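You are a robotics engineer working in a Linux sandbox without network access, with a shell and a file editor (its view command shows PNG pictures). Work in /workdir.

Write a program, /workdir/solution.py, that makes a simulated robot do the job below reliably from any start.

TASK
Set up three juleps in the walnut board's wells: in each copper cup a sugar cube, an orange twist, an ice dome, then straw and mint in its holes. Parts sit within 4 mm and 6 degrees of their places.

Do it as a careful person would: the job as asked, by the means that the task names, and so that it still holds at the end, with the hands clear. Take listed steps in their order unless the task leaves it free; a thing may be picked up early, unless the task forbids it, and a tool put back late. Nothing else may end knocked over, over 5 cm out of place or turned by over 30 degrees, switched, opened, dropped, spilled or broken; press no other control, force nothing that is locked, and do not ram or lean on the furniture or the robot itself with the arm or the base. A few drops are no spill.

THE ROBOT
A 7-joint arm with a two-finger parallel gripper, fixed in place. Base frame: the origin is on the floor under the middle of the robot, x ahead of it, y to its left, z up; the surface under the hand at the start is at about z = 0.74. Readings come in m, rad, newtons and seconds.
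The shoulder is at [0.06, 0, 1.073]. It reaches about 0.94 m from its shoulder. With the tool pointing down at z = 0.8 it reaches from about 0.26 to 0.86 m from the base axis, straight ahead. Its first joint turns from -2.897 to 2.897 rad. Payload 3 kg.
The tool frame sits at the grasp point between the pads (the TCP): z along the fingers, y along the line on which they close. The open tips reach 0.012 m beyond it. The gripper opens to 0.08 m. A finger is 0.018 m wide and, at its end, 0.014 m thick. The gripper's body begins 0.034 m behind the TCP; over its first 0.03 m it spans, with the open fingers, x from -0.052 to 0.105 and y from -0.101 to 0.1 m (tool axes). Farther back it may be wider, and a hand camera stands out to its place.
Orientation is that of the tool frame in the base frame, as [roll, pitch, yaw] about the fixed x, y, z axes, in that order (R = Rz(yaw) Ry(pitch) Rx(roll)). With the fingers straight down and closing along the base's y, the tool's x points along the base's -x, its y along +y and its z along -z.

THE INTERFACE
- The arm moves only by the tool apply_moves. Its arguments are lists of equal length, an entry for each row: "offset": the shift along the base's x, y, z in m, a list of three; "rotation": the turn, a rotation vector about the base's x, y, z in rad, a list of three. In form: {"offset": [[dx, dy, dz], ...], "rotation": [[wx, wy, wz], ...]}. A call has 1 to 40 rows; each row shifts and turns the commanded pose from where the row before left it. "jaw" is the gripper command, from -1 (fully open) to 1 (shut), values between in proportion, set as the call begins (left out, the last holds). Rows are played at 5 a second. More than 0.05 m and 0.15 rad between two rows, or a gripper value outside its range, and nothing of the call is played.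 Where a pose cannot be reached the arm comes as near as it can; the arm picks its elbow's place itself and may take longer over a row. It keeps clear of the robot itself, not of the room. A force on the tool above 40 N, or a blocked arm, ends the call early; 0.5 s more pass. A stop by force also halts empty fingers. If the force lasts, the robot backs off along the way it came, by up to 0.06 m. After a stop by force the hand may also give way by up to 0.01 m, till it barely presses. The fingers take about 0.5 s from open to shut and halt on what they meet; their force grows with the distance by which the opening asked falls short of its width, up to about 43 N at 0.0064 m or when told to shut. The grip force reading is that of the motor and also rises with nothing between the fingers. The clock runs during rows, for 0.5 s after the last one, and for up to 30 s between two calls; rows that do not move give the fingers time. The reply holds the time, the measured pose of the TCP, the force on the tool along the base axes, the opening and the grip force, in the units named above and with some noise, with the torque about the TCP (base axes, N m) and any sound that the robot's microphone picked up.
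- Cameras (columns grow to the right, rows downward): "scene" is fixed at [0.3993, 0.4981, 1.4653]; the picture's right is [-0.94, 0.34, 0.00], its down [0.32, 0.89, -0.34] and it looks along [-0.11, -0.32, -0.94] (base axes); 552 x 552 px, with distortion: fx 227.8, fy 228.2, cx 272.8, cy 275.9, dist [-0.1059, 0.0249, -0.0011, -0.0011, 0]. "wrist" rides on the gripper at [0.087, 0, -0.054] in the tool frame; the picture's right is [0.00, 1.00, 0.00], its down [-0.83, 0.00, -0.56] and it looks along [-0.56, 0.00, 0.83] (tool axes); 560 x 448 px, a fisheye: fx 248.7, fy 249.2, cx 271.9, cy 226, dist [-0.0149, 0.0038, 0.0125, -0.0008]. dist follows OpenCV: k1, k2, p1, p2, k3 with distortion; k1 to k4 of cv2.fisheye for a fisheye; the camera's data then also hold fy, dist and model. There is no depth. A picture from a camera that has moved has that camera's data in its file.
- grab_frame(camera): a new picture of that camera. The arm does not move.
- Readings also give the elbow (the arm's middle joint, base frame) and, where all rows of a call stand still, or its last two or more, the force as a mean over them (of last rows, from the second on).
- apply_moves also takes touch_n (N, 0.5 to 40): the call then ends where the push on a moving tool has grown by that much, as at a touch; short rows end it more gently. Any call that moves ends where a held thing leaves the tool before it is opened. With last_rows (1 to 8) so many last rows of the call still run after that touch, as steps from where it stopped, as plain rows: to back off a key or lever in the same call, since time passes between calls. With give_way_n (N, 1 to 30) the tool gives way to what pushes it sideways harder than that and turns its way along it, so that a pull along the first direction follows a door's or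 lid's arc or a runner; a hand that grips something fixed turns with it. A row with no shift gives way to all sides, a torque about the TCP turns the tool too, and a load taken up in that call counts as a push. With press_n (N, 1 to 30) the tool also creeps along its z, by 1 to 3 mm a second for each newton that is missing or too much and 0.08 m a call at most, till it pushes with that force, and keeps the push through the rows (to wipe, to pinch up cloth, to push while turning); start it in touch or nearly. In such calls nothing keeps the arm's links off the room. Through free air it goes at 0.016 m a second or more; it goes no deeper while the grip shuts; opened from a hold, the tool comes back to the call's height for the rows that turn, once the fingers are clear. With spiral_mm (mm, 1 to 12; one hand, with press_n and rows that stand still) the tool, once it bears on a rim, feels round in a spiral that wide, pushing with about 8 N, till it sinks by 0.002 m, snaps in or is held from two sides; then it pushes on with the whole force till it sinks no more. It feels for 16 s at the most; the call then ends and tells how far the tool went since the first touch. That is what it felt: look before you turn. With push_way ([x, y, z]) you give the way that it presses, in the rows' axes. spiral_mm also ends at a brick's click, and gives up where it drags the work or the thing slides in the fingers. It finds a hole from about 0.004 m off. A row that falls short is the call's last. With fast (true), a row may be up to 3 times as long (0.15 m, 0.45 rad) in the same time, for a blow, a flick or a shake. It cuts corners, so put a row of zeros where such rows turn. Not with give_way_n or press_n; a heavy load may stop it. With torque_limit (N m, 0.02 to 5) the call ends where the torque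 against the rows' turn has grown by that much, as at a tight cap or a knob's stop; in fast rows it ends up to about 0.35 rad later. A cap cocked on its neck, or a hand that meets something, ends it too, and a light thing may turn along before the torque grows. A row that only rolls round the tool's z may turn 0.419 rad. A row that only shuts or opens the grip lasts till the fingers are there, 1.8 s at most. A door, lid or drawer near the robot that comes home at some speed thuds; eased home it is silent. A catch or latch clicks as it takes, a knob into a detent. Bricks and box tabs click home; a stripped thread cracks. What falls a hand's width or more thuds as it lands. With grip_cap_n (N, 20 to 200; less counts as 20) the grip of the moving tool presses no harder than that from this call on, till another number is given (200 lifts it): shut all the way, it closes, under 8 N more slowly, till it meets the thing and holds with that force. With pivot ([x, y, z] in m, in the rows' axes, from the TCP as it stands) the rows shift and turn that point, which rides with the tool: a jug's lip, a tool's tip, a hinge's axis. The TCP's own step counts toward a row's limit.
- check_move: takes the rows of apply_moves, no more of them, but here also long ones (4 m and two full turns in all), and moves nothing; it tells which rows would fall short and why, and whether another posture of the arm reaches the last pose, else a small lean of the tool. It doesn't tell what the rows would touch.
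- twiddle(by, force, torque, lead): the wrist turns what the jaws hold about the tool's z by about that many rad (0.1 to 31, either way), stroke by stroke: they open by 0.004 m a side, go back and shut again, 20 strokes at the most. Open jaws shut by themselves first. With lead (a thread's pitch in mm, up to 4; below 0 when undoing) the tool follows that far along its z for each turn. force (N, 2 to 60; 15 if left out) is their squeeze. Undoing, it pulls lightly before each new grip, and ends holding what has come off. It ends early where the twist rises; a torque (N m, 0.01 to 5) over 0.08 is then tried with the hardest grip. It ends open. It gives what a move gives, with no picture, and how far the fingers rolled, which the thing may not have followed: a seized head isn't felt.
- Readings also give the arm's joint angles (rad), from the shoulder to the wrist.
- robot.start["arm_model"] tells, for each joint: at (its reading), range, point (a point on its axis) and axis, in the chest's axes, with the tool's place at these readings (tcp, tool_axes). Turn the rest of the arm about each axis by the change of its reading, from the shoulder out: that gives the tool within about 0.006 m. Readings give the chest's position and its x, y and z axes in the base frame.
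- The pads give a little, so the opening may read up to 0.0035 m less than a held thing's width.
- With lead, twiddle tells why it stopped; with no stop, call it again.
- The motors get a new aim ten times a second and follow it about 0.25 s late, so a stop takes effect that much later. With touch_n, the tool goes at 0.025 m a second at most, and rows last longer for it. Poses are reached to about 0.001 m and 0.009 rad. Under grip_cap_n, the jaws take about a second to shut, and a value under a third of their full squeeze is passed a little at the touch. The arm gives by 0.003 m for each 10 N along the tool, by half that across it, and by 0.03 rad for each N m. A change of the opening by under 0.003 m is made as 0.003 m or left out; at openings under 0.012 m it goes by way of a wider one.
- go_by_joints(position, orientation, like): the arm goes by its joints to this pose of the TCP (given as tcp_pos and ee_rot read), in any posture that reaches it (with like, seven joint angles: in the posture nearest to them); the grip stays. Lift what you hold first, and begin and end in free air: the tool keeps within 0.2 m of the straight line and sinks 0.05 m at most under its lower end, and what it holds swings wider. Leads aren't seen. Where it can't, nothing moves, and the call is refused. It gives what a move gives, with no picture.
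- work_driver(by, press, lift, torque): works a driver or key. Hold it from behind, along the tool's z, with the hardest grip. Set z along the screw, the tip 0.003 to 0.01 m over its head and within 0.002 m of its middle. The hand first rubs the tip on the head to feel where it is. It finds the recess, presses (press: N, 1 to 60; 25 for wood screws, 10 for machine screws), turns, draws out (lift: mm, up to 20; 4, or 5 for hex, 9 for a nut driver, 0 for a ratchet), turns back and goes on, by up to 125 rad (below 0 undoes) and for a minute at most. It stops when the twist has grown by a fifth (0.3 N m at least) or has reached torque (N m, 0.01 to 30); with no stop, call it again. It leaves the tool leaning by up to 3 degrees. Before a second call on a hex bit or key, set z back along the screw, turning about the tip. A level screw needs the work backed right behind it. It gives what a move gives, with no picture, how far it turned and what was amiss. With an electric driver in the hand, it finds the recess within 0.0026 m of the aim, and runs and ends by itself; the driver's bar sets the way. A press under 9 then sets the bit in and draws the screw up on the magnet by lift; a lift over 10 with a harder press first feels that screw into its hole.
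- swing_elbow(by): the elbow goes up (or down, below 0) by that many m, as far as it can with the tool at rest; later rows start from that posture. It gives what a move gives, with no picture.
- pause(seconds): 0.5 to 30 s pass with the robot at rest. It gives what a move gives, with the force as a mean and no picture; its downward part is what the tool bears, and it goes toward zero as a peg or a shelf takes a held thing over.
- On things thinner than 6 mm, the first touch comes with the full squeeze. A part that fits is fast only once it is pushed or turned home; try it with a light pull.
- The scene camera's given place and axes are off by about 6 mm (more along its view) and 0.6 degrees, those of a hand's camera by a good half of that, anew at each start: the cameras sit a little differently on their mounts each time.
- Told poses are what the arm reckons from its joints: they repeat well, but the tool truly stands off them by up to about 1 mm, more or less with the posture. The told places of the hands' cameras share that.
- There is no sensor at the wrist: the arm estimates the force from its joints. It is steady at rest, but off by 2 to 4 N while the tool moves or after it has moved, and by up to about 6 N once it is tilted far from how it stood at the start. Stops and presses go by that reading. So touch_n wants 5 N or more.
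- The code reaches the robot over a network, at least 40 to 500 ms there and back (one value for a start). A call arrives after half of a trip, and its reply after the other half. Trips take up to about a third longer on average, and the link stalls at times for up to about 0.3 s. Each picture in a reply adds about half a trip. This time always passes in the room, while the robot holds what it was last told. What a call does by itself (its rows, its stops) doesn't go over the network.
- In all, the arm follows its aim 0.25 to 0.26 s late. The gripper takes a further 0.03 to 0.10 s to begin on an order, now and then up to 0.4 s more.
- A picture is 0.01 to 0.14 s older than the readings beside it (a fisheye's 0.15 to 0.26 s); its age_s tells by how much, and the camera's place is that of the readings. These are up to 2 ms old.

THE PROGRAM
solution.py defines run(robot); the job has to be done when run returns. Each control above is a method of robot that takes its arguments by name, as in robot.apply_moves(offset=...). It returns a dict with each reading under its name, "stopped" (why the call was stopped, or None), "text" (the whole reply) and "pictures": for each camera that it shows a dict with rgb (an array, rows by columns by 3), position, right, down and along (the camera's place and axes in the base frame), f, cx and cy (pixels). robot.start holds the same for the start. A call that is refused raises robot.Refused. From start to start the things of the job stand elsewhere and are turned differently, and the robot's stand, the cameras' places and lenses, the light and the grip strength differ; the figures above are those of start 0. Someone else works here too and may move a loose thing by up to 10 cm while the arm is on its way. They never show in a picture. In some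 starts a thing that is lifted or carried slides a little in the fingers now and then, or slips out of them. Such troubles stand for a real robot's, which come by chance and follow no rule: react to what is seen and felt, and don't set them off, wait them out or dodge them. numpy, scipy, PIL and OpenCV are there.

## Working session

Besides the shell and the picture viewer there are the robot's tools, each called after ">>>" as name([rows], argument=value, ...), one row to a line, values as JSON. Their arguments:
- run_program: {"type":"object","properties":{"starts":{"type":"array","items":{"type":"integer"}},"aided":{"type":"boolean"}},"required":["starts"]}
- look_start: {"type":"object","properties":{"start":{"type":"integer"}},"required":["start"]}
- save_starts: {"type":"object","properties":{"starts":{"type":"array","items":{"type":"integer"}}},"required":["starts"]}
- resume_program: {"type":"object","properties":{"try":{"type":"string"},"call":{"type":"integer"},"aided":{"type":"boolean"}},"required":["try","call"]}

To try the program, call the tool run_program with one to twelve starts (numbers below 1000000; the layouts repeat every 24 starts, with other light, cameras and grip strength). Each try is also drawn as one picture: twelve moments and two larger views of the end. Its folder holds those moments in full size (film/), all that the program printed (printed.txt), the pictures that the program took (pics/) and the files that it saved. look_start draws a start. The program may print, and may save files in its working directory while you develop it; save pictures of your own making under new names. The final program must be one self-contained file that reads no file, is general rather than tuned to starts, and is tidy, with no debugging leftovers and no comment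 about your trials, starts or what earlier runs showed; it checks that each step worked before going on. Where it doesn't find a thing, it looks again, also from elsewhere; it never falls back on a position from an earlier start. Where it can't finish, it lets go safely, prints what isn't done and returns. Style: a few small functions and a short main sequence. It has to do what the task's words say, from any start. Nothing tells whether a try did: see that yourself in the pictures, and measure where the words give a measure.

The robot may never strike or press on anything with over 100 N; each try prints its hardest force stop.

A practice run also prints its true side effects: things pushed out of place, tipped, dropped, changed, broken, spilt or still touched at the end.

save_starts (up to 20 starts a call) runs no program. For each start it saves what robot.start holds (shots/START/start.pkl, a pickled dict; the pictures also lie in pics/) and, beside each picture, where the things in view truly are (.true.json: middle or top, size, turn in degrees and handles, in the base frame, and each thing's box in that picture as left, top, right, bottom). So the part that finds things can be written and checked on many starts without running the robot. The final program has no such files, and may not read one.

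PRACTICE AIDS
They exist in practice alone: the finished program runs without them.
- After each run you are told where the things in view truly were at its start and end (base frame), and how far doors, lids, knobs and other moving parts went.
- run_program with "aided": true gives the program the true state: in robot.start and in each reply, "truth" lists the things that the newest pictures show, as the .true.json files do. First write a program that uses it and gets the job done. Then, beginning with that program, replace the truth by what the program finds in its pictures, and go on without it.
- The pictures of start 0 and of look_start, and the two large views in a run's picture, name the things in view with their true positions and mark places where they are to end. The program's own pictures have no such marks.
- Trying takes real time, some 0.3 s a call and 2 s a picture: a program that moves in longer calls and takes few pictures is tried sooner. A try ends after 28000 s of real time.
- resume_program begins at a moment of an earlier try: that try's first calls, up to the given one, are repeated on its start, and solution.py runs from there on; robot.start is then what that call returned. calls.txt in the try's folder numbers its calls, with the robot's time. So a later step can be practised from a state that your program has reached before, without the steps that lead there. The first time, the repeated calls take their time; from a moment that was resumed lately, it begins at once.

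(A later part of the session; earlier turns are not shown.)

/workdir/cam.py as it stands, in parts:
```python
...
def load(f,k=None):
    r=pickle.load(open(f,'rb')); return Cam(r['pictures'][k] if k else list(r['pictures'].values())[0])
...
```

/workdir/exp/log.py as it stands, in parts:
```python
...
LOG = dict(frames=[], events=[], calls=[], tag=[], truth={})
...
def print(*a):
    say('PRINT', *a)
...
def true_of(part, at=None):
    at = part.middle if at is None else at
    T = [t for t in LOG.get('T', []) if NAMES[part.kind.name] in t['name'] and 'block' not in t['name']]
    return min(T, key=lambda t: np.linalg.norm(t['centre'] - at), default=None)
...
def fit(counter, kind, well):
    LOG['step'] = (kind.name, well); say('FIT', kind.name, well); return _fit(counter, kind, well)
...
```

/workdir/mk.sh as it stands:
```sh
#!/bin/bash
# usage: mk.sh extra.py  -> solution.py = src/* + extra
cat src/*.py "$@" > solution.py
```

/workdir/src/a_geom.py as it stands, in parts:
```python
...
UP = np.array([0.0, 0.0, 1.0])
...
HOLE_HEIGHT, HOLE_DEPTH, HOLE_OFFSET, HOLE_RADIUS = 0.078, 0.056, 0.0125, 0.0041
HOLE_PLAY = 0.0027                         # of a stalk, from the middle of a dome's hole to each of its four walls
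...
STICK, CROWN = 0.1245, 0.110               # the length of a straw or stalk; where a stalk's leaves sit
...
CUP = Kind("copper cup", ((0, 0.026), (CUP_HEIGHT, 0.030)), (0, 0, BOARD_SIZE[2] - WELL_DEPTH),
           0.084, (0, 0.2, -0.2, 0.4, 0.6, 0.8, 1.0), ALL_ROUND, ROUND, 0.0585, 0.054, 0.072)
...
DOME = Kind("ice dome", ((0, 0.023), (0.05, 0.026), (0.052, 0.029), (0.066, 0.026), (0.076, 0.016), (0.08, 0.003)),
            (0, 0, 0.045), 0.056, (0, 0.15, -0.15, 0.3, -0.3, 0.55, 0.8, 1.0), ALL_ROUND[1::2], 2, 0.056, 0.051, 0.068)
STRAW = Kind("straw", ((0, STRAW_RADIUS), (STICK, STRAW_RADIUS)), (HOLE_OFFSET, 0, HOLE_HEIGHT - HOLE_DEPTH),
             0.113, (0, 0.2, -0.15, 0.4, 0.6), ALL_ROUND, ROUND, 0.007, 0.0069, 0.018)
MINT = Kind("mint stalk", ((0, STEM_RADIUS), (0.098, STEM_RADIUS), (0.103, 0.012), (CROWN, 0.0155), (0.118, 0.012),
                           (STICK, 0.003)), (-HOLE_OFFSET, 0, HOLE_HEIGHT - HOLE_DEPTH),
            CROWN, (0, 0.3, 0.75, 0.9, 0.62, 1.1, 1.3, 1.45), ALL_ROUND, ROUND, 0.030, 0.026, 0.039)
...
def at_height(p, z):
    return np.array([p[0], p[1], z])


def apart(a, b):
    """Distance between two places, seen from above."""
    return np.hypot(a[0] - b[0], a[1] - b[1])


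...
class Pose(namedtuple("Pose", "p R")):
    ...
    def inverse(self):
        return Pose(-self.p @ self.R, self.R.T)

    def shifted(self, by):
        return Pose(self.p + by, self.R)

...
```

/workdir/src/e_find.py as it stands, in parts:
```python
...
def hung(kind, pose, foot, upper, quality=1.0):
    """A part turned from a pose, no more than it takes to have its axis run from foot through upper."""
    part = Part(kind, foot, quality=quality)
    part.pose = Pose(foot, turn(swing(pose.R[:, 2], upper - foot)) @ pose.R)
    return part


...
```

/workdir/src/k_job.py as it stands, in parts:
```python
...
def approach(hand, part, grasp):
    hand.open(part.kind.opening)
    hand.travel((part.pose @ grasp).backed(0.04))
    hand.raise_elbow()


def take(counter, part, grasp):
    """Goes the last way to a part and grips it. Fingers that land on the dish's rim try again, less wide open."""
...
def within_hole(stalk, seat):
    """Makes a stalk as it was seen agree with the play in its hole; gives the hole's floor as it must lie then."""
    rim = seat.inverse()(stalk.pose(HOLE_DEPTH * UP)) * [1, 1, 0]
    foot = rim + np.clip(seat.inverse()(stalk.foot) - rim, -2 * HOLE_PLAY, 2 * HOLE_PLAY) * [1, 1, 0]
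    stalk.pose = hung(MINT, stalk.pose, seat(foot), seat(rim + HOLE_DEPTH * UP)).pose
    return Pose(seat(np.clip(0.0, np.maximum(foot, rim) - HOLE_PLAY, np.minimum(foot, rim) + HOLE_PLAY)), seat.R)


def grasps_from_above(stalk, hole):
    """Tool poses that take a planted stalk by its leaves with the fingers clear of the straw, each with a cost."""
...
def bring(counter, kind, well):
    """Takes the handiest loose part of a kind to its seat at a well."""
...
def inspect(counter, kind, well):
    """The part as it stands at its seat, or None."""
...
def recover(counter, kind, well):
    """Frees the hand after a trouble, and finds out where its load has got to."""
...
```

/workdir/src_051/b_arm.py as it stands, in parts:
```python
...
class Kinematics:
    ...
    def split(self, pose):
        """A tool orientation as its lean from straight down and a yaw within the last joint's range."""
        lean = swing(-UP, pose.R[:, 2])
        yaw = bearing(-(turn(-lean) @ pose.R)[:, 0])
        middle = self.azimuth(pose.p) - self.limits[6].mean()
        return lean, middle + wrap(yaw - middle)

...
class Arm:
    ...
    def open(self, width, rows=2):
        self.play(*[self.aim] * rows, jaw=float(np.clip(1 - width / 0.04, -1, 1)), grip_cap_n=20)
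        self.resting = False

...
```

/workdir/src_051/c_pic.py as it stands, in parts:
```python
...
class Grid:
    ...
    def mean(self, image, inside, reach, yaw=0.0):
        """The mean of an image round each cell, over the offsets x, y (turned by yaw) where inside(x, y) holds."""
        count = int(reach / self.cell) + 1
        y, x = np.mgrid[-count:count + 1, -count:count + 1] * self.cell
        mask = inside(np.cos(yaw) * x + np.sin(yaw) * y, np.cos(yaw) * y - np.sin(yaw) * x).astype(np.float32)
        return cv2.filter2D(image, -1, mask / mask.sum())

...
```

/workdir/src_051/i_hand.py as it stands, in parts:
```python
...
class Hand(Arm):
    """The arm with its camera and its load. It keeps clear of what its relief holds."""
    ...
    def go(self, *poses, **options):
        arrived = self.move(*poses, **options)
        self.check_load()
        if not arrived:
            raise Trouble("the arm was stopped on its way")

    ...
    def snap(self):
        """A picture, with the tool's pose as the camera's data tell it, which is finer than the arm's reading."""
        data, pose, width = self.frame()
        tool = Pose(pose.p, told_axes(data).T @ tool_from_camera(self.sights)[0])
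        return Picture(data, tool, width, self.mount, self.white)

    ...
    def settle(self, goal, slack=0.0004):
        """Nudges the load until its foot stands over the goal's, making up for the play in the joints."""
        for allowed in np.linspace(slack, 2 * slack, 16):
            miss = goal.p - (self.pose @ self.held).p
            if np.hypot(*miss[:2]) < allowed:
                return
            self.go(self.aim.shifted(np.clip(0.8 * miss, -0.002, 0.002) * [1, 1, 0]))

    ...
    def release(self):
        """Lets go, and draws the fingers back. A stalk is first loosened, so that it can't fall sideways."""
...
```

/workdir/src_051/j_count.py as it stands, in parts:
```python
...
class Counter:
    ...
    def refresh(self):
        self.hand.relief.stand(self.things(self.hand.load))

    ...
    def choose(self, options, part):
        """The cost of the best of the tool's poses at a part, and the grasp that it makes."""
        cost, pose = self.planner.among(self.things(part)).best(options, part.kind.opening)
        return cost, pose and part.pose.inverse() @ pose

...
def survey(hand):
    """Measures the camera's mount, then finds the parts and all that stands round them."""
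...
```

```bash
cd /workdir && cat > exp/m6.py <<'EOF'

def trial(counter, stalk, hole, place, cup, sign, lean, overshoot, pre, press):
    hand, grasp = counter.hand, counter.choose(grasps_from_above(stalk, hole), stalk)[1]
    wall = sign * hole.R[:, 0]
    approach(hand, stalk, grasp)
    take(counter, stalk, grasp)
    crown = hand.pose(hand.pose.inverse()(stalk.pose(CROWN * UP)) * [1, 0, 1])
    hand.held = hand.pose.inverse() @ hung(MINT, stalk.pose, stalk.foot, crown).pose
    middle = at_height(place.p + (cup @ wall - 0.001) * wall + 0.5 * (cup - (cup @ wall) * wall), hole.p[2])
    def pose(out):
        rim = middle + out * wall + HOLE_DEPTH * UP
        return hung(MINT, stalk.pose, rim - HOLE_DEPTH * (UP + np.radians(lean) * wall), rim).pose
    def at(out): return (pose(out) @ hand.held.inverse()).shifted(0.003 * UP)
    hand.go(hand.aim.shifted(0.003 * UP), at(0.0), stride=0.004)
    if pre:
        out = -HOLE_PLAY + np.radians(lean) * HOLE_DEPTH
        hand.go(at(out), stride=0.001)
    hand.go(at(HOLE_PLAY - 0.001), stride=0.002)
    hand.settle(pose(HOLE_PLAY - 0.001))
    hand.go(hand.aim.shifted((0.001 + overshoot) * wall), stride=0.0007)
    hand.go(hand.aim.shifted(UP * (hole.p[2] - press - (hand.pose @ hand.held).p[2])))
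    t = hand.snap().tool; h = place.inverse() @ t @ hand.held
    hand.release()
    return h
def _run(robot):
    hand = Hand(robot); counter = survey(hand); rng = np.random.default_rng(int(counter.far * 1e7) % 100000); w = 1
    for kind in (CUP, DOME, STRAW): fit(counter, kind, w)
    if STRAW not in counter.placed[w]: return
    for _ in range(4):
        try:
            if MINT not in counter.placed[w]: bring(counter, MINT, w)
        except Trouble as t:
            print(t); recover(counter, MINT, w)
    if MINT not in counter.placed[w]: return
    part, seat, place = counter.placed[w][MINT], counter.seat(MINT, w), counter.place(MINT, w)
    cup = at_height(counter.placed[w][CUP].foot - counter.place(CUP, w).p, 0); last = None
    while True:
        seen = inspect(counter, MINT, w)
        if not seen: return
        if last:
            T = lambda n, z: next(((np.array(t['centre']) - counter.place(CUP, w).p) @ place.R * 1e3 for t in LOG['T'] if n in t['name'] and apart(t['centre'], place.p) < 0.02), np.full(3, np.nan))
            s = place.inverse() @ seen.pose
            LOG['events'].append(('trial', last, s.p, s.R[:, 2], cup @ place.R, T('dome', 0), true_of(seen), place.p, place.R))
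        if len(LOG['calls']) > 740: return
        part.pose = seen.pose; hole = within_hole(part, seat); counter.refresh()
        args = (rng.choice([-1, -1, 1]), rng.choice([1.2, 1.9, 2.8]), rng.choice([0.0003, 0.001, 0.0018]), rng.random() < 0.7, rng.choice([0.0, 0.0008]))
        try: last = (args, tuple(trial(counter, part, hole, place, cup, *args)))
        except Trouble as t:
            print(t); last = None; recover(counter, MINT, w)
EOF
./mk.sh exp/log.py exp/m6.py && python3 -c "import solution"
```

```text
(no output)
```

>>> run_program(starts=[3,18,20,72,101,111,73,102,109,110,17,21], aided=true)

```text
start 3: the program ran to its end; ended at 1106 s after 766 calls; force stops 0; side effects: none; picture: runs/053_start3/film.png
truly, at the start (base frame, m): walnut serving board middle [0.522, 0.43, 0.751], turned -46.0 degrees; copper julep cup middle [0.37, 0.58, 0.787], turned 157.0 degrees; white sugar cube middle [0.646, 0.272, 0.751], turned -49.0 degrees; orange twist middle [0.677, 0.237, 0.751], turned -55.0 degrees; crushed ice dome middle [0.53, 0.579, 0.784], turned -43.0 degrees; black paper straw middle [0.812, 0.428, 0.808], turned -51.0 degrees; mint stalk middle [0.684, 0.58, 0.749], turned -104.0 degrees; copper julep cup middle [0.382, 0.378, 0.787], turned -136.0 degrees; white sugar cube middle [0.682, 0.303, 0.751], turned -42.0 degrees; orange twist middle [0.712, 0.268, 0.751], turned -49.0 degrees; crushed ice dome middle [0.594, 0.519, 0.784], turned -43.0 degrees; black paper straw middle [0.844, 0.389, 0.808], turned -51.0 degrees; mint stalk middle [0.487, 0.282, 0.749], turned 0.0 degrees; copper julep cup middle [0.474, 0.717, 0.787], turned -16.0 degrees; white sugar cube middle [0.717, 0.334, 0.751],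 turned -35.0 degrees; orange twist middle [0.748, 0.299, 0.751], turned -43.0 degrees
truly, at the end (base frame, m): walnut serving board middle [0.522, 0.43, 0.751], turned -46.0 degrees; copper julep cup middle [0.37, 0.58, 0.787], turned 157.0 degrees; white sugar cube middle [0.646, 0.272, 0.751], turned -49.0 degrees; orange twist middle [0.677, 0.237, 0.751], turned -55.0 degrees; crushed ice dome middle [0.522, 0.43, 0.837], turned -47.0 degrees; black paper straw middle [0.532, 0.421, 0.881], turned -119.0 degrees; mint stalk middle [0.684, 0.58, 0.749], turned -104.0 degrees; copper julep cup middle [0.521, 0.43, 0.799], turned 178.0 degrees; white sugar cube middle [0.682, 0.303, 0.751], turned -42.0 degrees; orange twist middle [0.712, 0.268, 0.751], turned -49.0 degrees; crushed ice dome middle [0.594, 0.519, 0.784], turned -43.0 degrees; black paper straw middle [0.844, 0.389, 0.808], turned -51.0 degrees; mint stalk middle [0.514, 0.435, 0.881], turned 70.0 degrees; copper julep cup middle [0.474, 0.717, 0.787], turned -16.0 degrees; white sugar cube middle [0.717, 0.334, 0.751], turned -35.0 degrees; orange twist middle [0.748, 0.299, 0.751], turned -43.0 degrees

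start 18: the program ran to its end; ended at 1141 s after 761 calls; force stops 0; side effects: none; picture: runs/053_start18/film.png
truly, at the start (base frame, m): walnut serving board middle [0.55, 0.13, 0.751], turned -93.0 degrees; copper julep cup middle [0.421, 0.214, 0.787], turned 40.0 degrees; white sugar cube middle [0.553, -0.07, 0.751], turned -82.0 degrees; orange twist middle [0.56, -0.115, 0.751], turned -88.0 degrees; crushed ice dome middle [0.68, 0.223, 0.784], turned -90.0 degrees; black paper straw middle [0.77, -0.064, 0.808], turned -84.0 degrees; mint stalk middle [0.412, 0.033, 0.749], turned 12.0 degrees; copper julep cup middle [0.628, 0.338, 0.787], turned 4.0 degrees; white sugar cube middle [0.6, -0.063, 0.751], turned -75.0 degrees; orange twist middle [0.607, -0.108, 0.751], turned -82.0 degrees; crushed ice dome middle [0.68, 0.135, 0.784], turned -90.0 degrees; black paper straw middle [0.775, -0.114, 0.808], turned -84.0 degrees; mint stalk middle [0.627, -0.16, 0.749], turned -83.0 degrees; copper julep cup middle [0.742, 0.36, 0.787], turned 143.0 degrees; white sugar cube middle [0.646, -0.056, 0.751], turned -68.0 degrees; orange twist middle [0.653, -0.102, 0.751], turned -76.0 degrees
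truly, at the end (base frame, m): walnut serving board middle [0.55, 0.13, 0.751], turned -93.0 degrees; copper julep cup middle [0.421, 0.214, 0.787], turned 40.0 degrees; white sugar cube middle [0.553, -0.07, 0.751], turned -82.0 degrees; orange twist middle [0.56, -0.115, 0.751], turned -88.0 degrees; crushed ice dome middle [0.68, 0.223, 0.784], turned -90.0 degrees; black paper straw middle [0.55, 0.119, 0.881], turned 122.0 degrees; mint stalk middle [0.551, 0.148, 0.881], turned -46.0 degrees; copper julep cup middle [0.628, 0.338, 0.787], turned 4.0 degrees; white sugar cube middle [0.6, -0.063, 0.751], turned -75.0 degrees; orange twist middle [0.607, -0.108, 0.751], turned -82.0 degrees; crushed ice dome middle [0.55, 0.132, 0.837], turned -94.0 degrees; black paper straw middle [0.775, -0.114, 0.808], turned -84.0 degrees; mint stalk middle [0.627, -0.16, 0.749], turned -83.0 degrees; copper julep cup middle [0.55, 0.131, 0.799], turned 50.0 degrees; white sugar cube middle [0.646, -0.056, 0.751], turned -68.0 degrees; orange twist middle [0.653, -0.102, 0.751], turned -76.0 degrees

start 20: the program ran to its end; ended at 1264 s after 742 calls; force stops 0; side effects: none; picture: runs/053_start20/film.png
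truly, at the start (base frame, m): walnut serving board middle [0.255, 0.532, 0.751], turned 161.0 degrees; copper julep cup middle [0.044, 0.486, 0.787], turned 68.0 degrees; white sugar cube middle [0.453, 0.473, 0.751], turned 3.0 degrees; orange twist middle [0.499, 0.475, 0.751], turned -3.0 degrees; crushed ice dome middle [0.177, 0.68, 0.784], turned 0.0 degrees; black paper straw middle [0.449, 0.748, 0.808], turned 4.0 degrees; mint stalk middle [0.584, 0.439, 0.749], turned 10.0 degrees; copper julep cup middle [0.054, 0.649, 0.787], turned 4.0 degrees; white sugar cube middle [0.451, 0.52, 0.751], turned 10.0 degrees; orange twist middle [0.496, 0.522, 0.751], turned 3.0 degrees; crushed ice dome middle [0.265, 0.68, 0.784], turned 0.0 degrees; black paper straw middle [0.499, 0.751, 0.808], turned 4.0 degrees; mint stalk middle [0.188, 0.774, 0.749], turned 81.0 degrees; copper julep cup middle [0.003, 0.738, 0.787], turned -26.0 degrees; white sugar cube middle [0.448, 0.567, 0.751], turned 17.0 degrees; orange twist middle [0.494, 0.569, 0.751], turned 9.0 degrees
truly, at the end (base frame, m): walnut serving board middle [0.255, 0.532, 0.751], turned 161.0 degrees; copper julep cup middle [0.254, 0.531, 0.799], turned 49.0 degrees; white sugar cube middle [0.453, 0.473, 0.751], turned 3.0 degrees; orange twist middle [0.499, 0.475, 0.751], turned -3.0 degrees; crushed ice dome middle [0.177, 0.68, 0.784], turned 0.0 degrees; black paper straw middle [0.266, 0.528, 0.881], turned -94.0 degrees; mint stalk middle [0.246, 0.536, 0.881], turned 108.0 degrees; copper julep cup middle [0.054, 0.649, 0.787], turned 4.0 degrees; white sugar cube middle [0.451, 0.52, 0.751], turned 10.0 degrees; orange twist middle [0.496, 0.522, 0.751], turned 3.0 degrees; crushed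 ice dome middle [0.265, 0.68, 0.784], turned 0.0 degrees; black paper straw middle [0.499, 0.751, 0.808], turned 4.0 degrees; mint stalk middle [0.188, 0.774, 0.749], turned 81.0 degrees; copper julep cup middle [0.003, 0.738, 0.787], turned -26.0 degrees; white sugar cube middle [0.448, 0.567, 0.751], turned 17.0 degrees; orange twist middle [0.494, 0.569, 0.751], turned 9.0 degrees

start 72: the program ran to its end; ended at 1383 s after 745 calls; force stops 0; side effects: none; picture: runs/053_start72/film.png
truly, at the start (base frame, m): walnut serving board middle [0.359, 0.505, 0.751], turned -45.0 degrees; copper julep cup middle [0.257, 0.393, 0.787], turned 1.0 degrees; white sugar cube middle [0.515, 0.318, 0.751], turned -47.0 degrees; orange twist middle [0.546, 0.284, 0.751], turned -53.0 degrees; crushed ice dome middle [0.389, 0.632, 0.784], turned -44.0 degrees; black paper straw middle [0.626, 0.495, 0.808], turned -40.0 degrees; mint stalk middle [0.386, 0.177, 0.749], turned 53.0 degrees; copper julep cup middle [0.07, 0.505, 0.787], turned -133.0 degrees; white sugar cube middle [0.549, 0.35, 0.751], turned -40.0 degrees; orange twist middle [0.581, 0.316, 0.751], turned -47.0 degrees; crushed ice dome middle [0.452, 0.571, 0.784], turned -44.0 degrees; black paper straw middle [0.664, 0.463, 0.808], turned -40.0 degrees; mint stalk middle [0.751, 0.5, 0.749], turned -64.0 degrees; copper julep cup middle [0.338, 0.747, 0.787], turned -44.0 degrees; white sugar cube middle [0.584, 0.382, 0.751], turned -33.0 degrees; orange twist middle [0.615, 0.348, 0.751], turned -41.0 degrees
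truly, at the end (base frame, m): walnut serving board middle [0.359, 0.505, 0.751], turned -45.0 degrees; copper julep cup middle [0.257, 0.393, 0.787], turned 1.0 degrees; white sugar cube middle [0.515, 0.318, 0.751], turned -47.0 degrees; orange twist middle [0.546, 0.284, 0.751], turned -53.0 degrees; crushed ice dome middle [0.36, 0.506, 0.837], turned -47.0 degrees; black paper straw middle [0.368, 0.497, 0.881], turned -82.0 degrees; mint stalk middle [0.353, 0.513, 0.881], turned -8.0 degrees; copper julep cup middle [0.359, 0.506, 0.799], turned -178.0 degrees; white sugar cube middle [0.549, 0.35, 0.751], turned -40.0 degrees; orange twist middle [0.581, 0.316, 0.751], turned -47.0 degrees; crushed ice dome middle [0.452, 0.571, 0.784], turned -44.0 degrees; black paper straw middle [0.664, 0.463, 0.808], turned -40.0 degrees; mint stalk middle [0.751, 0.5, 0.749], turned -64.0 degrees; white sugar cube middle [0.584, 0.382, 0.751], turned -33.0 degrees; orange twist middle [0.615, 0.348, 0.751], turned -41.0 degrees; crushed ice dome middle [0.515, 0.51, 0.784], turned -44.0 degrees

start 101: the program ran to its end; ended at 1178 s after 761 calls; force stops 0; side effects: none; picture: runs/053_start101/film.png
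truly, at the start (base frame, m): walnut serving board middle [0.562, 0.126, 0.751], turned -89.0 degrees; copper julep cup middle [0.521, 0.361, 0.787], turned -82.0 degrees; white sugar cube middle [0.55, -0.085, 0.751], turned -87.0 degrees; orange twist middle [0.552, -0.131, 0.751], turned -93.0 degrees; crushed ice dome middle [0.68, 0.223, 0.784], turned -90.0 degrees; black paper straw middle [0.757, -0.059, 0.808], turned -85.0 degrees; mint stalk middle [0.389, 0.132, 0.749], turned -152.0 degrees; copper julep cup middle [0.606, 0.34, 0.787], turned -85.0 degrees; white sugar cube middle [0.597, -0.082, 0.751], turned -80.0 degrees; orange twist middle [0.599, -0.128, 0.751], turned -87.0 degrees; crushed ice dome middle [0.68, 0.135, 0.784], turned -90.0 degrees; black paper straw middle [0.762, -0.109, 0.808], turned -85.0 degrees; mint stalk middle [0.754, 0.01, 0.754], turned 42.0 degrees; copper julep cup middle [0.745, 0.345, 0.787], turned -84.0 degrees; white sugar cube middle [0.643, -0.08, 0.751], turned -73.0 degrees; orange twist middle [0.646, -0.126, 0.751], turned -81.0 degrees
truly, at the end (base frame, m): walnut serving board middle [0.562, 0.126, 0.751], turned -89.0 degrees; copper julep cup middle [0.562, 0.127, 0.799], turned 158.0 degrees; white sugar cube middle [0.55, -0.085, 0.751], turned -87.0 degrees; orange twist middle [0.552, -0.131, 0.751], turned -93.0 degrees; crushed ice dome middle [0.68, 0.223, 0.784], turned -90.0 degrees; black paper straw middle [0.562, 0.115, 0.881], turned 140.0 degrees; mint stalk middle [0.562, 0.143, 0.881], turned -47.0 degrees; copper julep cup middle [0.606, 0.34, 0.787], turned -85.0 degrees; white sugar cube middle [0.597, -0.082, 0.751], turned -80.0 degrees; orange twist middle [0.599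, -0.128, 0.751], turned -87.0 degrees; crushed ice dome middle [0.562, 0.128, 0.837], turned -89.0 degrees; black paper straw middle [0.762, -0.109, 0.808], turned -85.0 degrees; mint stalk middle [0.754, 0.01, 0.754], turned 42.0 degrees; copper julep cup middle [0.745, 0.345, 0.787], turned -84.0 degrees; white sugar cube middle [0.643, -0.08, 0.751], turned -73.0 degrees; orange twist middle [0.646, -0.126, 0.751], turned -81.0 degrees

start 111: the program ran to its end; ended at 1233 s after 759 calls; force stops 0; side effects: none; picture: runs/053_start111/film.png
truly, at the start (base frame, m): walnut serving board middle [0.562, 0.17, 0.751], turned -89.0 degrees; copper julep cup middle [0.733, 0.383, 0.787], turned -68.0 degrees; white sugar cube middle [0.555, -0.009, 0.751], turned -92.0 degrees; orange twist middle [0.553, -0.055, 0.751], turned -98.0 degrees; crushed ice dome middle [0.676, 0.275, 0.784], turned -88.0 degrees; black paper straw middle [0.767, 0.007, 0.808], turned -94.0 degrees; mint stalk middle [0.449, -0.068, 0.749], turned 178.0 degrees; copper julep cup middle [0.614, 0.375, 0.787], turned 14.0 degrees; white sugar cube middle [0.602, -0.01, 0.751], turned -85.0 degrees; orange twist middle [0.6, -0.056, 0.751], turned -92.0 degrees; crushed ice dome middle [0.68, 0.187, 0.784], turned -88.0 degrees; black paper straw middle [0.764, -0.043, 0.808], turned -94.0 degrees; mint stalk middle [0.42, 0.144, 0.749], turned 3.0 degrees; copper julep cup middle [0.428, 0.324, 0.787], turned -38.0 degrees; white sugar cube middle [0.649, -0.012, 0.751], turned -78.0 degrees; orange twist middle [0.647, -0.058, 0.751], turned -86.0 degrees
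truly, at the end (base frame, m): walnut serving board middle [0.562, 0.171, 0.751], turned -89.0 degrees; copper julep cup middle [0.733, 0.383, 0.787], turned -68.0 degrees; white sugar cube middle [0.555, -0.009, 0.751], turned -92.0 degrees; orange twist middle [0.553, -0.055, 0.751], turned -98.0 degrees; crushed ice dome middle [0.561, 0.17, 0.837], turned -88.0 degrees; black paper straw middle [0.562, 0.157, 0.881], turned 148.0 degrees; mint stalk middle [0.56, 0.179, 0.881], turned -50.0 degrees; copper julep cup middle [0.614, 0.375, 0.787], turned 14.0 degrees; white sugar cube middle [0.602, -0.01, 0.751], turned -85.0 degrees; orange twist middle [0.6, -0.056, 0.751], turned -92.0 degrees; crushed ice dome middle [0.68, 0.187, 0.784], turned -88.0 degrees; black paper straw middle [0.764, -0.043, 0.808], turned -94.0 degrees; mint stalk middle [0.42, 0.144, 0.749], turned 3.0 degrees; copper julep cup middle [0.561, 0.171, 0.799], turned -127.0 degrees; white sugar cube middle [0.649, -0.012, 0.751], turned -78.0 degrees; orange twist middle [0.647, -0.058, 0.751], turned -86.0 degrees

start 73: the program ran to its end; ended at 1178 s after 749 calls; force stops 0; side effects: none; picture: runs/053_start73/film.png
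truly, at the start (base frame, m): walnut serving board middle [0.346, 0.516, 0.751], turned -45.0 degrees; copper julep cup middle [0.128, 0.607, 0.787], turned -133.0 degrees; white sugar cube middle [0.483, 0.354, 0.751], turned -38.0 degrees; orange twist middle [0.52, 0.326, 0.751], turned -44.0 degrees; crushed ice dome middle [0.327, 0.692, 0.784], turned -46.0 degrees; black paper straw middle [0.593, 0.544, 0.808], turned -45.0 degrees; mint stalk middle [0.361, 0.283, 0.749], turned -71.0 degrees; copper julep cup middle [0.327, 0.833, 0.787], turned -37.0 degrees; white sugar cube middle [0.512, 0.391, 0.751], turned -31.0 degrees; orange twist middle [0.548, 0.363, 0.751], turned -38.0 degrees; crushed ice dome middle [0.389, 0.629, 0.784], turned -46.0 degrees; black paper straw middle [0.629, 0.508, 0.808], turned -45.0 degrees; mint stalk middle [0.27, 0.414, 0.749], turned -160.0 degrees; copper julep cup middle [0.433, 0.734, 0.787], turned 125.0 degrees; white sugar cube middle [0.541, 0.428, 0.751], turned -24.0 degrees; orange twist middle [0.577, 0.4, 0.751], turned -32.0 degrees
truly, at the end (base frame, m): walnut serving board middle [0.346, 0.516, 0.751], turned -45.0 degrees; copper julep cup middle [0.346, 0.516, 0.799], turned -176.0 degrees; white sugar cube middle [0.483, 0.354, 0.751], turned -38.0 degrees; orange twist middle [0.52, 0.326, 0.751], turned -44.0 degrees; crushed ice dome middle [0.327, 0.692, 0.784], turned -46.0 degrees; black paper straw middle [0.353, 0.507, 0.881], turned -89.0 degrees; mint stalk middle [0.335, 0.527, 0.881], turned 178.0 degrees; copper julep cup middle [0.327, 0.833, 0.787], turned -37.0 degrees; white sugar cube middle [0.512, 0.391, 0.751], turned -31.0 degrees; orange twist middle [0.548, 0.363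, 0.751], turned -38.0 degrees; crushed ice dome middle [0.389, 0.629, 0.784], turned -46.0 degrees; black paper straw middle [0.629, 0.508, 0.808], turned -45.0 degrees; mint stalk middle [0.27, 0.414, 0.749], turned -160.0 degrees; copper julep cup middle [0.433, 0.734, 0.787], turned 125.0 degrees; white sugar cube middle [0.541, 0.428, 0.751], turned -24.0 degrees; orange twist middle [0.577, 0.4, 0.751], turned -32.0 degrees

start 102: the program ran to its end; ended at 1188 s after 763 calls; force stops 0; side effects: none; picture: runs/053_start102/film.png
truly, at the start (base frame, m): walnut serving board middle [0.435, 0.186, 0.751], turned -178.0 degrees; copper julep cup middle [0.425, 0.311, 0.787], turned 74.0 degrees; white sugar cube middle [0.528, 0.044, 0.751], turned -86.0 degrees; orange twist middle [0.532, -0.002, 0.751], turned -92.0 degrees; crushed ice dome middle [0.665, 0.323, 0.784], turned -93.0 degrees; black paper straw middle [0.741, 0.036, 0.808], turned -88.0 degrees; mint stalk middle [0.468, 0.052, 0.749], turned -3.0 degrees; copper julep cup middle [0.758, 0.155, 0.787], turned 89.0 degrees; white sugar cube middle [0.575, 0.047, 0.751], turned -79.0 degrees; orange twist middle [0.579, 0.001, 0.751], turned -86.0 degrees; crushed ice dome middle [0.661, 0.235, 0.784], turned -93.0 degrees; black paper straw middle [0.742, -0.014, 0.808], turned -88.0 degrees; mint stalk middle [0.864, -0.061, 0.8], turned -89.0 degrees; copper julep cup middle [0.758, 0.419, 0.787], turned -169.0 degrees; white sugar cube middle [0.622, 0.051, 0.751], turned -72.0 degrees; orange twist middle [0.625, 0.005, 0.751], turned -80.0 degrees
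truly, at the end (base frame, m): walnut serving board middle [0.434, 0.184, 0.751], turned -178.0 degrees; copper julep cup middle [0.435, 0.184, 0.799], turned -105.0 degrees; white sugar cube middle [0.528, 0.044, 0.751], turned -86.0 degrees; orange twist middle [0.532, -0.002, 0.751], turned -92.0 degrees; crushed ice dome middle [0.665, 0.323, 0.784], turned -93.0 degrees; black paper straw middle [0.423, 0.184, 0.881], turned 46.0 degrees; mint stalk middle [0.451, 0.182, 0.881], turned -93.0 degrees; copper julep cup middle [0.758, 0.156, 0.787], turned 89.0 degrees; white sugar cube middle [0.575, 0.047, 0.751], turned -79.0 degrees; orange twist middle [0.579, 0.001, 0.751], turned -86.0 degrees; crushed ice dome middle [0.661, 0.235, 0.784], turned -93.0 degrees; black paper straw middle [0.742, -0.013, 0.808], turned -88.0 degrees; mint stalk middle [0.864, -0.061, 0.8], turned -89.0 degrees; copper julep cup middle [0.758, 0.419, 0.787], turned -169.0 degrees; white sugar cube middle [0.622, 0.051, 0.751], turned -72.0 degrees; orange twist middle [0.625, 0.005, 0.751], turned -80.0 degrees

start 109: the program ran to its end; ended at 1358 s after 756 calls; force stops 0; side effects: none; picture: runs/053_start109/film.png
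truly, at the start (base frame, m): walnut serving board middle [0.2, 0.469, 0.751], turned -131.0 degrees; copper julep cup middle [0.132, 0.613, 0.787], turned -85.0 degrees; white sugar cube middle [0.417, 0.364, 0.751], turned -42.0 degrees; orange twist middle [0.451, 0.333, 0.751], turned -48.0 degrees; crushed ice dome middle [0.322, 0.706, 0.784], turned -49.0 degrees; black paper straw middle [0.575, 0.582, 0.808], turned -39.0 degrees; mint stalk middle [0.294, 0.389, 0.749], turned 150.0 degrees; copper julep cup middle [0.174, 0.754, 0.787], turned -22.0 degrees; white sugar cube middle [0.448, 0.399, 0.751], turned -35.0 degrees; orange twist middle [0.482, 0.368, 0.751], turned -42.0 degrees; crushed ice dome middle [0.38, 0.64, 0.784], turned -49.0 degrees; black paper straw middle [0.614, 0.551, 0.808], turned -39.0 degrees; mint stalk middle [0.414, 0.718, 0.749], turned -125.0 degrees; copper julep cup middle [0.261, 0.804, 0.787], turned -130.0 degrees; white sugar cube middle [0.48, 0.433, 0.751], turned -28.0 degrees; orange twist middle [0.514, 0.402, 0.751], turned -36.0 degrees
truly, at the end (base frame, m): walnut serving board middle [0.2, 0.469, 0.751], turned -131.0 degrees; copper julep cup middle [0.132, 0.613, 0.787], turned -85.0 degrees; white sugar cube middle [0.417, 0.364, 0.751], turned -42.0 degrees; orange twist middle [0.451, 0.333, 0.751], turned -48.0 degrees; crushed ice dome middle [0.322, 0.706, 0.784], turned -49.0 degrees; black paper straw middle [0.192, 0.458, 0.881], turned -167.0 degrees; mint stalk middle [0.294, 0.389, 0.749], turned 150.0 degrees; copper julep cup middle [0.201, 0.468, 0.799], turned 58.0 degrees; white sugar cube middle [0.448, 0.399, 0.751], turned -35.0 degrees; orange twist middle [0.482, 0.368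, 0.751], turned -42.0 degrees; crushed ice dome middle [0.38, 0.64, 0.784], turned -49.0 degrees; black paper straw middle [0.614, 0.551, 0.808], turned -39.0 degrees; mint stalk middle [0.414, 0.718, 0.749], turned -125.0 degrees; copper julep cup middle [0.261, 0.804, 0.787], turned -130.0 degrees; white sugar cube middle [0.48, 0.433, 0.751], turned -28.0 degrees; orange twist middle [0.514, 0.402, 0.751], turned -36.0 degrees

start 110: the program ran to its end; ended at 1202 s after 744 calls; force stops 0; side effects: none; picture: runs/053_start110/film.png
truly, at the start (base frame, m): walnut serving board middle [0.34, 0.497, 0.751], turned -44.0 degrees; copper julep cup middle [0.211, 0.687, 0.787], turned 23.0 degrees; white sugar cube middle [0.519, 0.393, 0.751], turned -41.0 degrees; orange twist middle [0.554, 0.362, 0.751], turned -47.0 degrees; crushed ice dome middle [0.394, 0.709, 0.784], turned -45.0 degrees; black paper straw middle [0.651, 0.561, 0.808], turned -46.0 degrees; mint stalk middle [0.338, 0.322, 0.749], turned 71.0 degrees; copper julep cup middle [0.29, 0.739, 0.787], turned 148.0 degrees; white sugar cube middle [0.55, 0.428, 0.751], turned -34.0 degrees; orange twist middle [0.585, 0.397, 0.751], turned -41.0 degrees; crushed ice dome middle [0.456, 0.647, 0.784], turned -45.0 degrees; black paper straw middle [0.685, 0.525, 0.808], turned -46.0 degrees; mint stalk middle [0.468, 0.243, 0.749], turned -22.0 degrees; copper julep cup middle [0.353, 0.827, 0.787], turned 87.0 degrees; white sugar cube middle [0.582, 0.463, 0.751], turned -27.0 degrees; orange twist middle [0.616, 0.432, 0.751], turned -35.0 degrees
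truly, at the end (base frame, m): walnut serving board middle [0.34, 0.497, 0.751], turned -44.0 degrees; copper julep cup middle [0.211, 0.687, 0.787], turned 23.0 degrees; white sugar cube middle [0.519, 0.393, 0.751], turned -41.0 degrees; orange twist middle [0.554, 0.362, 0.751], turned -47.0 degrees; crushed ice dome middle [0.394, 0.709, 0.784], turned -45.0 degrees; black paper straw middle [0.651, 0.561, 0.808], turned -46.0 degrees; mint stalk middle [0.329, 0.507, 0.881], turned -3.0 degrees; copper julep cup middle [0.34, 0.497, 0.799], turned 104.0 degrees; white sugar cube middle [0.55, 0.428, 0.751], turned -34.0 degrees; orange twist middle [0.585, 0.397, 0.751], turned -41.0 degrees; crushed ice dome middle [0.456, 0.647, 0.784], turned -45.0 degrees; black paper straw middle [0.685, 0.525, 0.808], turned -46.0 degrees; mint stalk middle [0.468, 0.243, 0.749], turned -22.0 degrees; copper julep cup middle [0.353, 0.827, 0.787], turned 87.0 degrees; white sugar cube middle [0.582, 0.463, 0.751], turned -27.0 degrees; orange twist middle [0.616, 0.432, 0.751], turned -35.0 degrees

start 17: the program ran to its end; ended at 1237 s after 763 calls; force stops 0; side effects: none; picture: runs/053_start17/film.png
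truly, at the start (base frame, m): walnut serving board middle [0.56, 0.12, 0.751], turned -90.0 degrees; copper julep cup middle [0.612, 0.33, 0.787], turned -146.0 degrees; white sugar cube middle [0.484, -0.078, 0.751], turned -96.0 degrees; orange twist middle [0.479, -0.124, 0.751], turned -102.0 degrees; crushed ice dome middle [0.68, 0.223, 0.784], turned -90.0 degrees; black paper straw middle [0.776, -0.057, 0.808], turned -85.0 degrees; mint stalk middle [0.436, 0.128, 0.749], turned -136.0 degrees; copper julep cup middle [0.779, 0.131, 0.787], turned -84.0 degrees; white sugar cube middle [0.53, -0.084, 0.751], turned -89.0 degrees; orange twist middle [0.525, -0.129, 0.751], turned -96.0 degrees; crushed ice dome middle [0.68, 0.135, 0.784], turned -90.0 degrees; black paper straw middle [0.78, -0.107, 0.808], turned -85.0 degrees; mint stalk middle [0.788, 0.234, 0.749], turned 28.0 degrees; copper julep cup middle [0.717, 0.347, 0.787], turned 100.0 degrees; white sugar cube middle [0.577, -0.089, 0.751], turned -82.0 degrees; orange twist middle [0.572, -0.135, 0.751], turned -90.0 degrees
truly, at the end (base frame, m): walnut serving board middle [0.56, 0.12, 0.751], turned -90.0 degrees; copper julep cup middle [0.612, 0.33, 0.787], turned -146.0 degrees; white sugar cube middle [0.484, -0.078, 0.751], turned -96.0 degrees; orange twist middle [0.479, -0.124, 0.751], turned -102.0 degrees; crushed ice dome middle [0.56, 0.121, 0.837], turned -88.0 degrees; black paper straw middle [0.776, -0.057, 0.808], turned -85.0 degrees; mint stalk middle [0.56, 0.136, 0.881], turned -54.0 degrees; copper julep cup middle [0.56, 0.121, 0.799], turned -174.0 degrees; white sugar cube middle [0.53, -0.084, 0.751], turned -89.0 degrees; orange twist middle [0.525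, -0.129, 0.751], turned -96.0 degrees; crushed ice dome middle [0.68, 0.135, 0.784], turned -90.0 degrees; black paper straw middle [0.78, -0.107, 0.808], turned -85.0 degrees; mint stalk middle [0.788, 0.234, 0.749], turned 28.0 degrees; copper julep cup middle [0.717, 0.347, 0.787], turned 100.0 degrees; white sugar cube middle [0.577, -0.089, 0.751], turned -82.0 degrees; orange twist middle [0.572, -0.135, 0.751], turned -90.0 degrees

start 21: the program ran to its end; ended at 1225 s after 742 calls; force stops 0; side effects: none; picture: runs/053_start21/film.png
truly, at the start (base frame, m): walnut serving board middle [0.242, 0.483, 0.751], turned -136.0 degrees; copper julep cup middle [0.075, 0.714, 0.787], turned -167.0 degrees; white sugar cube middle [0.382, 0.447, 0.751], turned -38.0 degrees; orange twist middle [0.419, 0.419, 0.751], turned -44.0 degrees; crushed ice dome middle [0.296, 0.766, 0.784], turned -52.0 degrees; black paper straw middle [0.523, 0.614, 0.808], turned -45.0 degrees; mint stalk middle [0.569, 0.483, 0.749], turned 124.0 degrees; copper julep cup middle [0.144, 0.612, 0.787], turned -55.0 degrees; white sugar cube middle [0.411, 0.484, 0.751], turned -31.0 degrees; orange twist middle [0.447, 0.456, 0.751], turned -38.0 degrees; crushed ice dome middle [0.35, 0.697, 0.784], turned -52.0 degrees; black paper straw middle [0.558, 0.579, 0.808], turned -45.0 degrees; mint stalk middle [0.255, 0.667, 0.749], turned -152.0 degrees; copper julep cup middle [0.226, 0.823, 0.787], turned 46.0 degrees; white sugar cube middle [0.44, 0.521, 0.751], turned -24.0 degrees; orange twist middle [0.476, 0.493, 0.751], turned -32.0 degrees
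truly, at the end (base frame, m): walnut serving board middle [0.242, 0.483, 0.751], turned -136.0 degrees; copper julep cup middle [0.242, 0.483, 0.799], turned -18.0 degrees; white sugar cube middle [0.382, 0.447, 0.751], turned -38.0 degrees; orange twist middle [0.419, 0.419, 0.751], turned -44.0 degrees; crushed ice dome middle [0.296, 0.766, 0.784], turned -52.0 degrees; black paper straw middle [0.523, 0.614, 0.808], turned -45.0 degrees; mint stalk middle [0.569, 0.483, 0.749], turned 124.0 degrees; copper julep cup middle [0.144, 0.612, 0.787], turned -55.0 degrees; white sugar cube middle [0.411, 0.484, 0.751], turned -31.0 degrees; orange twist middle [0.447, 0.456, 0.751], turned -38.0 degrees; crushed ice dome middle [0.242, 0.483, 0.837], turned -137.0 degrees; black paper straw middle [0.233, 0.476, 0.881], turned -173.0 degrees; mint stalk middle [0.255, 0.667, 0.749], turned -152.0 degrees; copper julep cup middle [0.226, 0.823, 0.787], turned 46.0 degrees; white sugar cube middle [0.44, 0.521, 0.751], turned -24.0 degrees; orange twist middle [0.476, 0.493, 0.751], turned -32.0 degrees
```

```bash
cd /workdir && cat > t122.py <<'EOF'
from dev import *
import sys,re
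rows=[]
for d in sorted(glob.glob('/workdir/runs/%s_start*'%sys.argv[1])):
    L=pickle.load(open(d+'/log.pkl','rb'))
    for e in L['events']:
        if e[0]!='trial': continue
        (args,h),foot,way,cup,dome,t,pp,pR=e[1:]
        sg=args[0]; mid=foot+0.062*way; tc=(np.array(t['centre'])-pp)@pR*1e3 if t else np.full(3,np.nan)
        rows.append((int(d.split('start')[-1]),sg,args[1],args[2]*1e3,args[3],args[4]*1e3,np.degrees(way[0])*sg,np.degrees(way[1]),(mid[0]-cup[0])*sg*1e3,(foot[0]-cup[0])*sg*1e3,mid[1]*1e3,(dome[0]-cup[0]*1e3)*sg,t['tilt'] if t else np.nan,np.hypot(*tc[:2]),np.hypot(*mid[:2])*1e3,cup[0]*1e3*sg))
R=np.array(rows); np.set_printoptions(precision=1,threshold=100000); print(len(R))
def show(n,m):
    print('%-22s n%3d full %.2f corner %.2f wrong %.2f | lean %.1f mid %.1f+-%.1f foot %.1f+-%.1f dome %.1f | true>4 %.2f'%(n,len(m),(m[:,6]>5).mean(),(abs(m[:,7])>2.4).mean(),(m[:,6]<0.3).mean(),np.median(m[:,6]),np.median(m[:,8]),m[:,8].std(),np.median(m[:,9]),m[:,9].std(),np.nanmean(m[:,11]),(m[:,13]>4).mean()))
for j,n in ((1,'sign'),(2,'lean'),(3,'over'),(4,'pre'),(5,'press')):
    for v in np.unique(R[:,j]): show('%s %.1f'%(n,v),R[R[:,j]==v])
for sg in (-1,1):
  for l in np.unique(R[:,2]):
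    for o in np.unique(R[:,3]): show('s%d lean %.1f over %.1f'%(sg,l,o),R[(R[:,1]==sg)&(R[:,2]==l)&(R[:,3]==o)])
EOF
python3 t122.py 053; grep -h -E "PRINT|Traceback|CAUGHT" runs/053_*/log.txt | cut -c13- | sort | uniq -c
```

```text
174
sign -1.0              n117 full 0.16 corner 0.21 wrong 0.02 | lean 2.7 mid 3.2+-1.0 foot 0.0+-1.5 dome 0.6 | true>4 0.67
sign 1.0               n 57 full 0.07 corner 0.28 wrong 0.00 | lean 2.4 mid 3.0+-0.8 foot 0.4+-1.3 dome 0.2 | true>4 0.32
lean 1.2               n 63 full 0.06 corner 0.22 wrong 0.02 | lean 1.9 mid 3.1+-1.0 foot 0.8+-1.2 dome 0.4 | true>4 0.48
lean 1.9               n 59 full 0.17 corner 0.27 wrong 0.02 | lean 2.4 mid 3.0+-1.0 foot 0.0+-1.6 dome 0.4 | true>4 0.56
lean 2.8               n 52 full 0.17 corner 0.21 wrong 0.00 | lean 3.4 mid 3.3+-0.7 foot -0.7+-1.1 dome 0.6 | true>4 0.63
over 0.3               n 53 full 0.08 corner 0.13 wrong 0.00 | lean 2.4 mid 2.5+-0.6 foot -0.5+-1.2 dome -0.1 | true>4 0.32
over 1.0               n 64 full 0.19 corner 0.30 wrong 0.00 | lean 2.8 mid 3.1+-0.6 foot -0.2+-1.4 dome 0.5 | true>4 0.61
over 1.8               n 57 full 0.12 corner 0.26 wrong 0.04 | lean 2.5 mid 3.7+-1.2 foot 0.7+-1.4 dome 0.9 | true>4 0.70
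pre 0.0                n 56 full 0.09 corner 0.23 wrong 0.00 | lean 2.7 mid 3.2+-0.8 foot 0.1+-1.2 dome 0.5 | true>4 0.66
pre 1.0                n118 full 0.15 corner 0.24 wrong 0.02 | lean 2.5 mid 3.1+-1.0 foot 0.2+-1.6 dome 0.4 | true>4 0.50
press 0.0              n 95 full 0.12 corner 0.17 wrong 0.01 | lean 2.5 mid 3.2+-1.0 foot 0.0+-1.4 dome 0.5 | true>4 0.57
press 0.8              n 79 full 0.15 corner 0.32 wrong 0.01 | lean 2.6 mid 3.0+-0.9 foot 0.1+-1.5 dome 0.4 | true>4 0.53
s-1 lean 1.2 over 0.3  n 13 full 0.08 corner 0.08 wrong 0.00 | lean 2.4 mid 2.4+-0.8 foot -0.4+-1.0 dome 0.1 | true>4 0.46
s-1 lean 1.2 over 1.0  n 16 full 0.06 corner 0.19 wrong 0.00 | lean 2.0 mid 3.1+-0.6 foot 0.9+-1.0 dome 0.6 | true>4 0.69
s-1 lean 1.2 over 1.8  n 10 full 0.10 corner 0.10 wrong 0.10 | lean 1.6 mid 3.6+-1.9 foot 2.0+-1.2 dome 1.1 | true>4 0.60
s-1 lean 1.9 over 0.3  n  9 full 0.11 corner 0.22 wrong 0.00 | lean 2.3 mid 2.9+-0.5 foot 0.5+-1.4 dome 0.2 | true>4 0.44
s-1 lean 1.9 over 1.0  n 17 full 0.29 corner 0.41 wrong 0.00 | lean 2.8 mid 3.0+-0.7 foot -0.2+-1.5 dome 0.3 | true>4 0.65
s-1 lean 1.9 over 1.8  n 15 full 0.13 corner 0.27 wrong 0.07 | lean 2.4 mid 3.6+-1.5 foot 0.6+-1.6 dome 1.1 | true>4 0.87
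s-1 lean 2.8 over 0.3  n 12 full 0.08 corner 0.00 wrong 0.00 | lean 3.2 mid 2.6+-0.4 foot -1.0+-0.9 dome 0.1 | true>4 0.33
s-1 lean 2.8 over 1.0  n 13 full 0.31 corner 0.23 wrong 0.00 | lean 3.6 mid 3.3+-0.4 foot -0.6+-1.1 dome 0.9 | true>4 0.85
s-1 lean 2.8 over 1.8  n 12 full 0.25 corner 0.33 wrong 0.00 | lean 3.7 mid 3.4+-0.6 foot -0.0+-1.1 dome 1.2 | true>4 1.00
s1 lean 1.2 over 0.3   n 12 full 0.08 corner 0.33 wrong 0.00 | lean 1.5 mid 2.4+-0.6 foot 0.5+-1.2 dome -0.5 | true>4 0.17
s1 lean 1.2 over 1.0   n  5 full 0.00 corner 0.20 wrong 0.00 | lean 1.8 mid 3.1+-0.3 foot 1.0+-0.5 dome 0.9 | true>4 0.20
s1 lean 1.2 over 1.8   n  7 full 0.00 corner 0.57 wrong 0.00 | lean 2.0 mid 3.8+-0.5 foot 1.5+-0.7 dome 0.8 | true>4 0.57
s1 lean 1.9 over 0.3   n  4 full 0.00 corner 0.00 wrong 0.00 | lean 2.4 mid 2.1+-0.4 foot -0.3+-0.5 dome -0.5 | true>4 0.25
s1 lean 1.9 over 1.0   n  8 full 0.25 corner 0.38 wrong 0.00 | lean 2.7 mid 2.9+-0.5 foot -0.4+-1.1 dome 0.2 | true>4 0.25
s1 lean 1.9 over 1.8   n  6 full 0.00 corner 0.00 wrong 0.00 | lean 2.0 mid 3.9+-0.2 foot 1.8+-0.4 dome 0.5 | true>4 0.33
s1 lean 2.8 over 0.3   n  3 full 0.00 corner 0.00 wrong 0.00 | lean 3.5 mid 1.8+-0.5 foot -1.6+-0.7 dome -1.0 | true>4 0.00
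s1 lean 2.8 over 1.0   n  5 full 0.00 corner 0.40 wrong 0.00 | lean 3.1 mid 2.9+-0.4 foot -0.5+-0.7 dome 0.6 | true>4 0.60
s1 lean 2.8 over 1.8   n  7 full 0.14 corner 0.29 wrong 0.00 | lean 3.1 mid 4.0+-0.4 foot -0.0+-1.0 dome 0.6 | true>4 0.43
      6    CAUGHT
      1 PRINT a copper cup isn't where it was
      1 PRINT a cup catches on the edge of its well
      1 PRINT a ice dome didn't arrive in its place
      1 PRINT a ice dome slipped from the fingers
      2 PRINT a mint stalk slipped from the fingers
```

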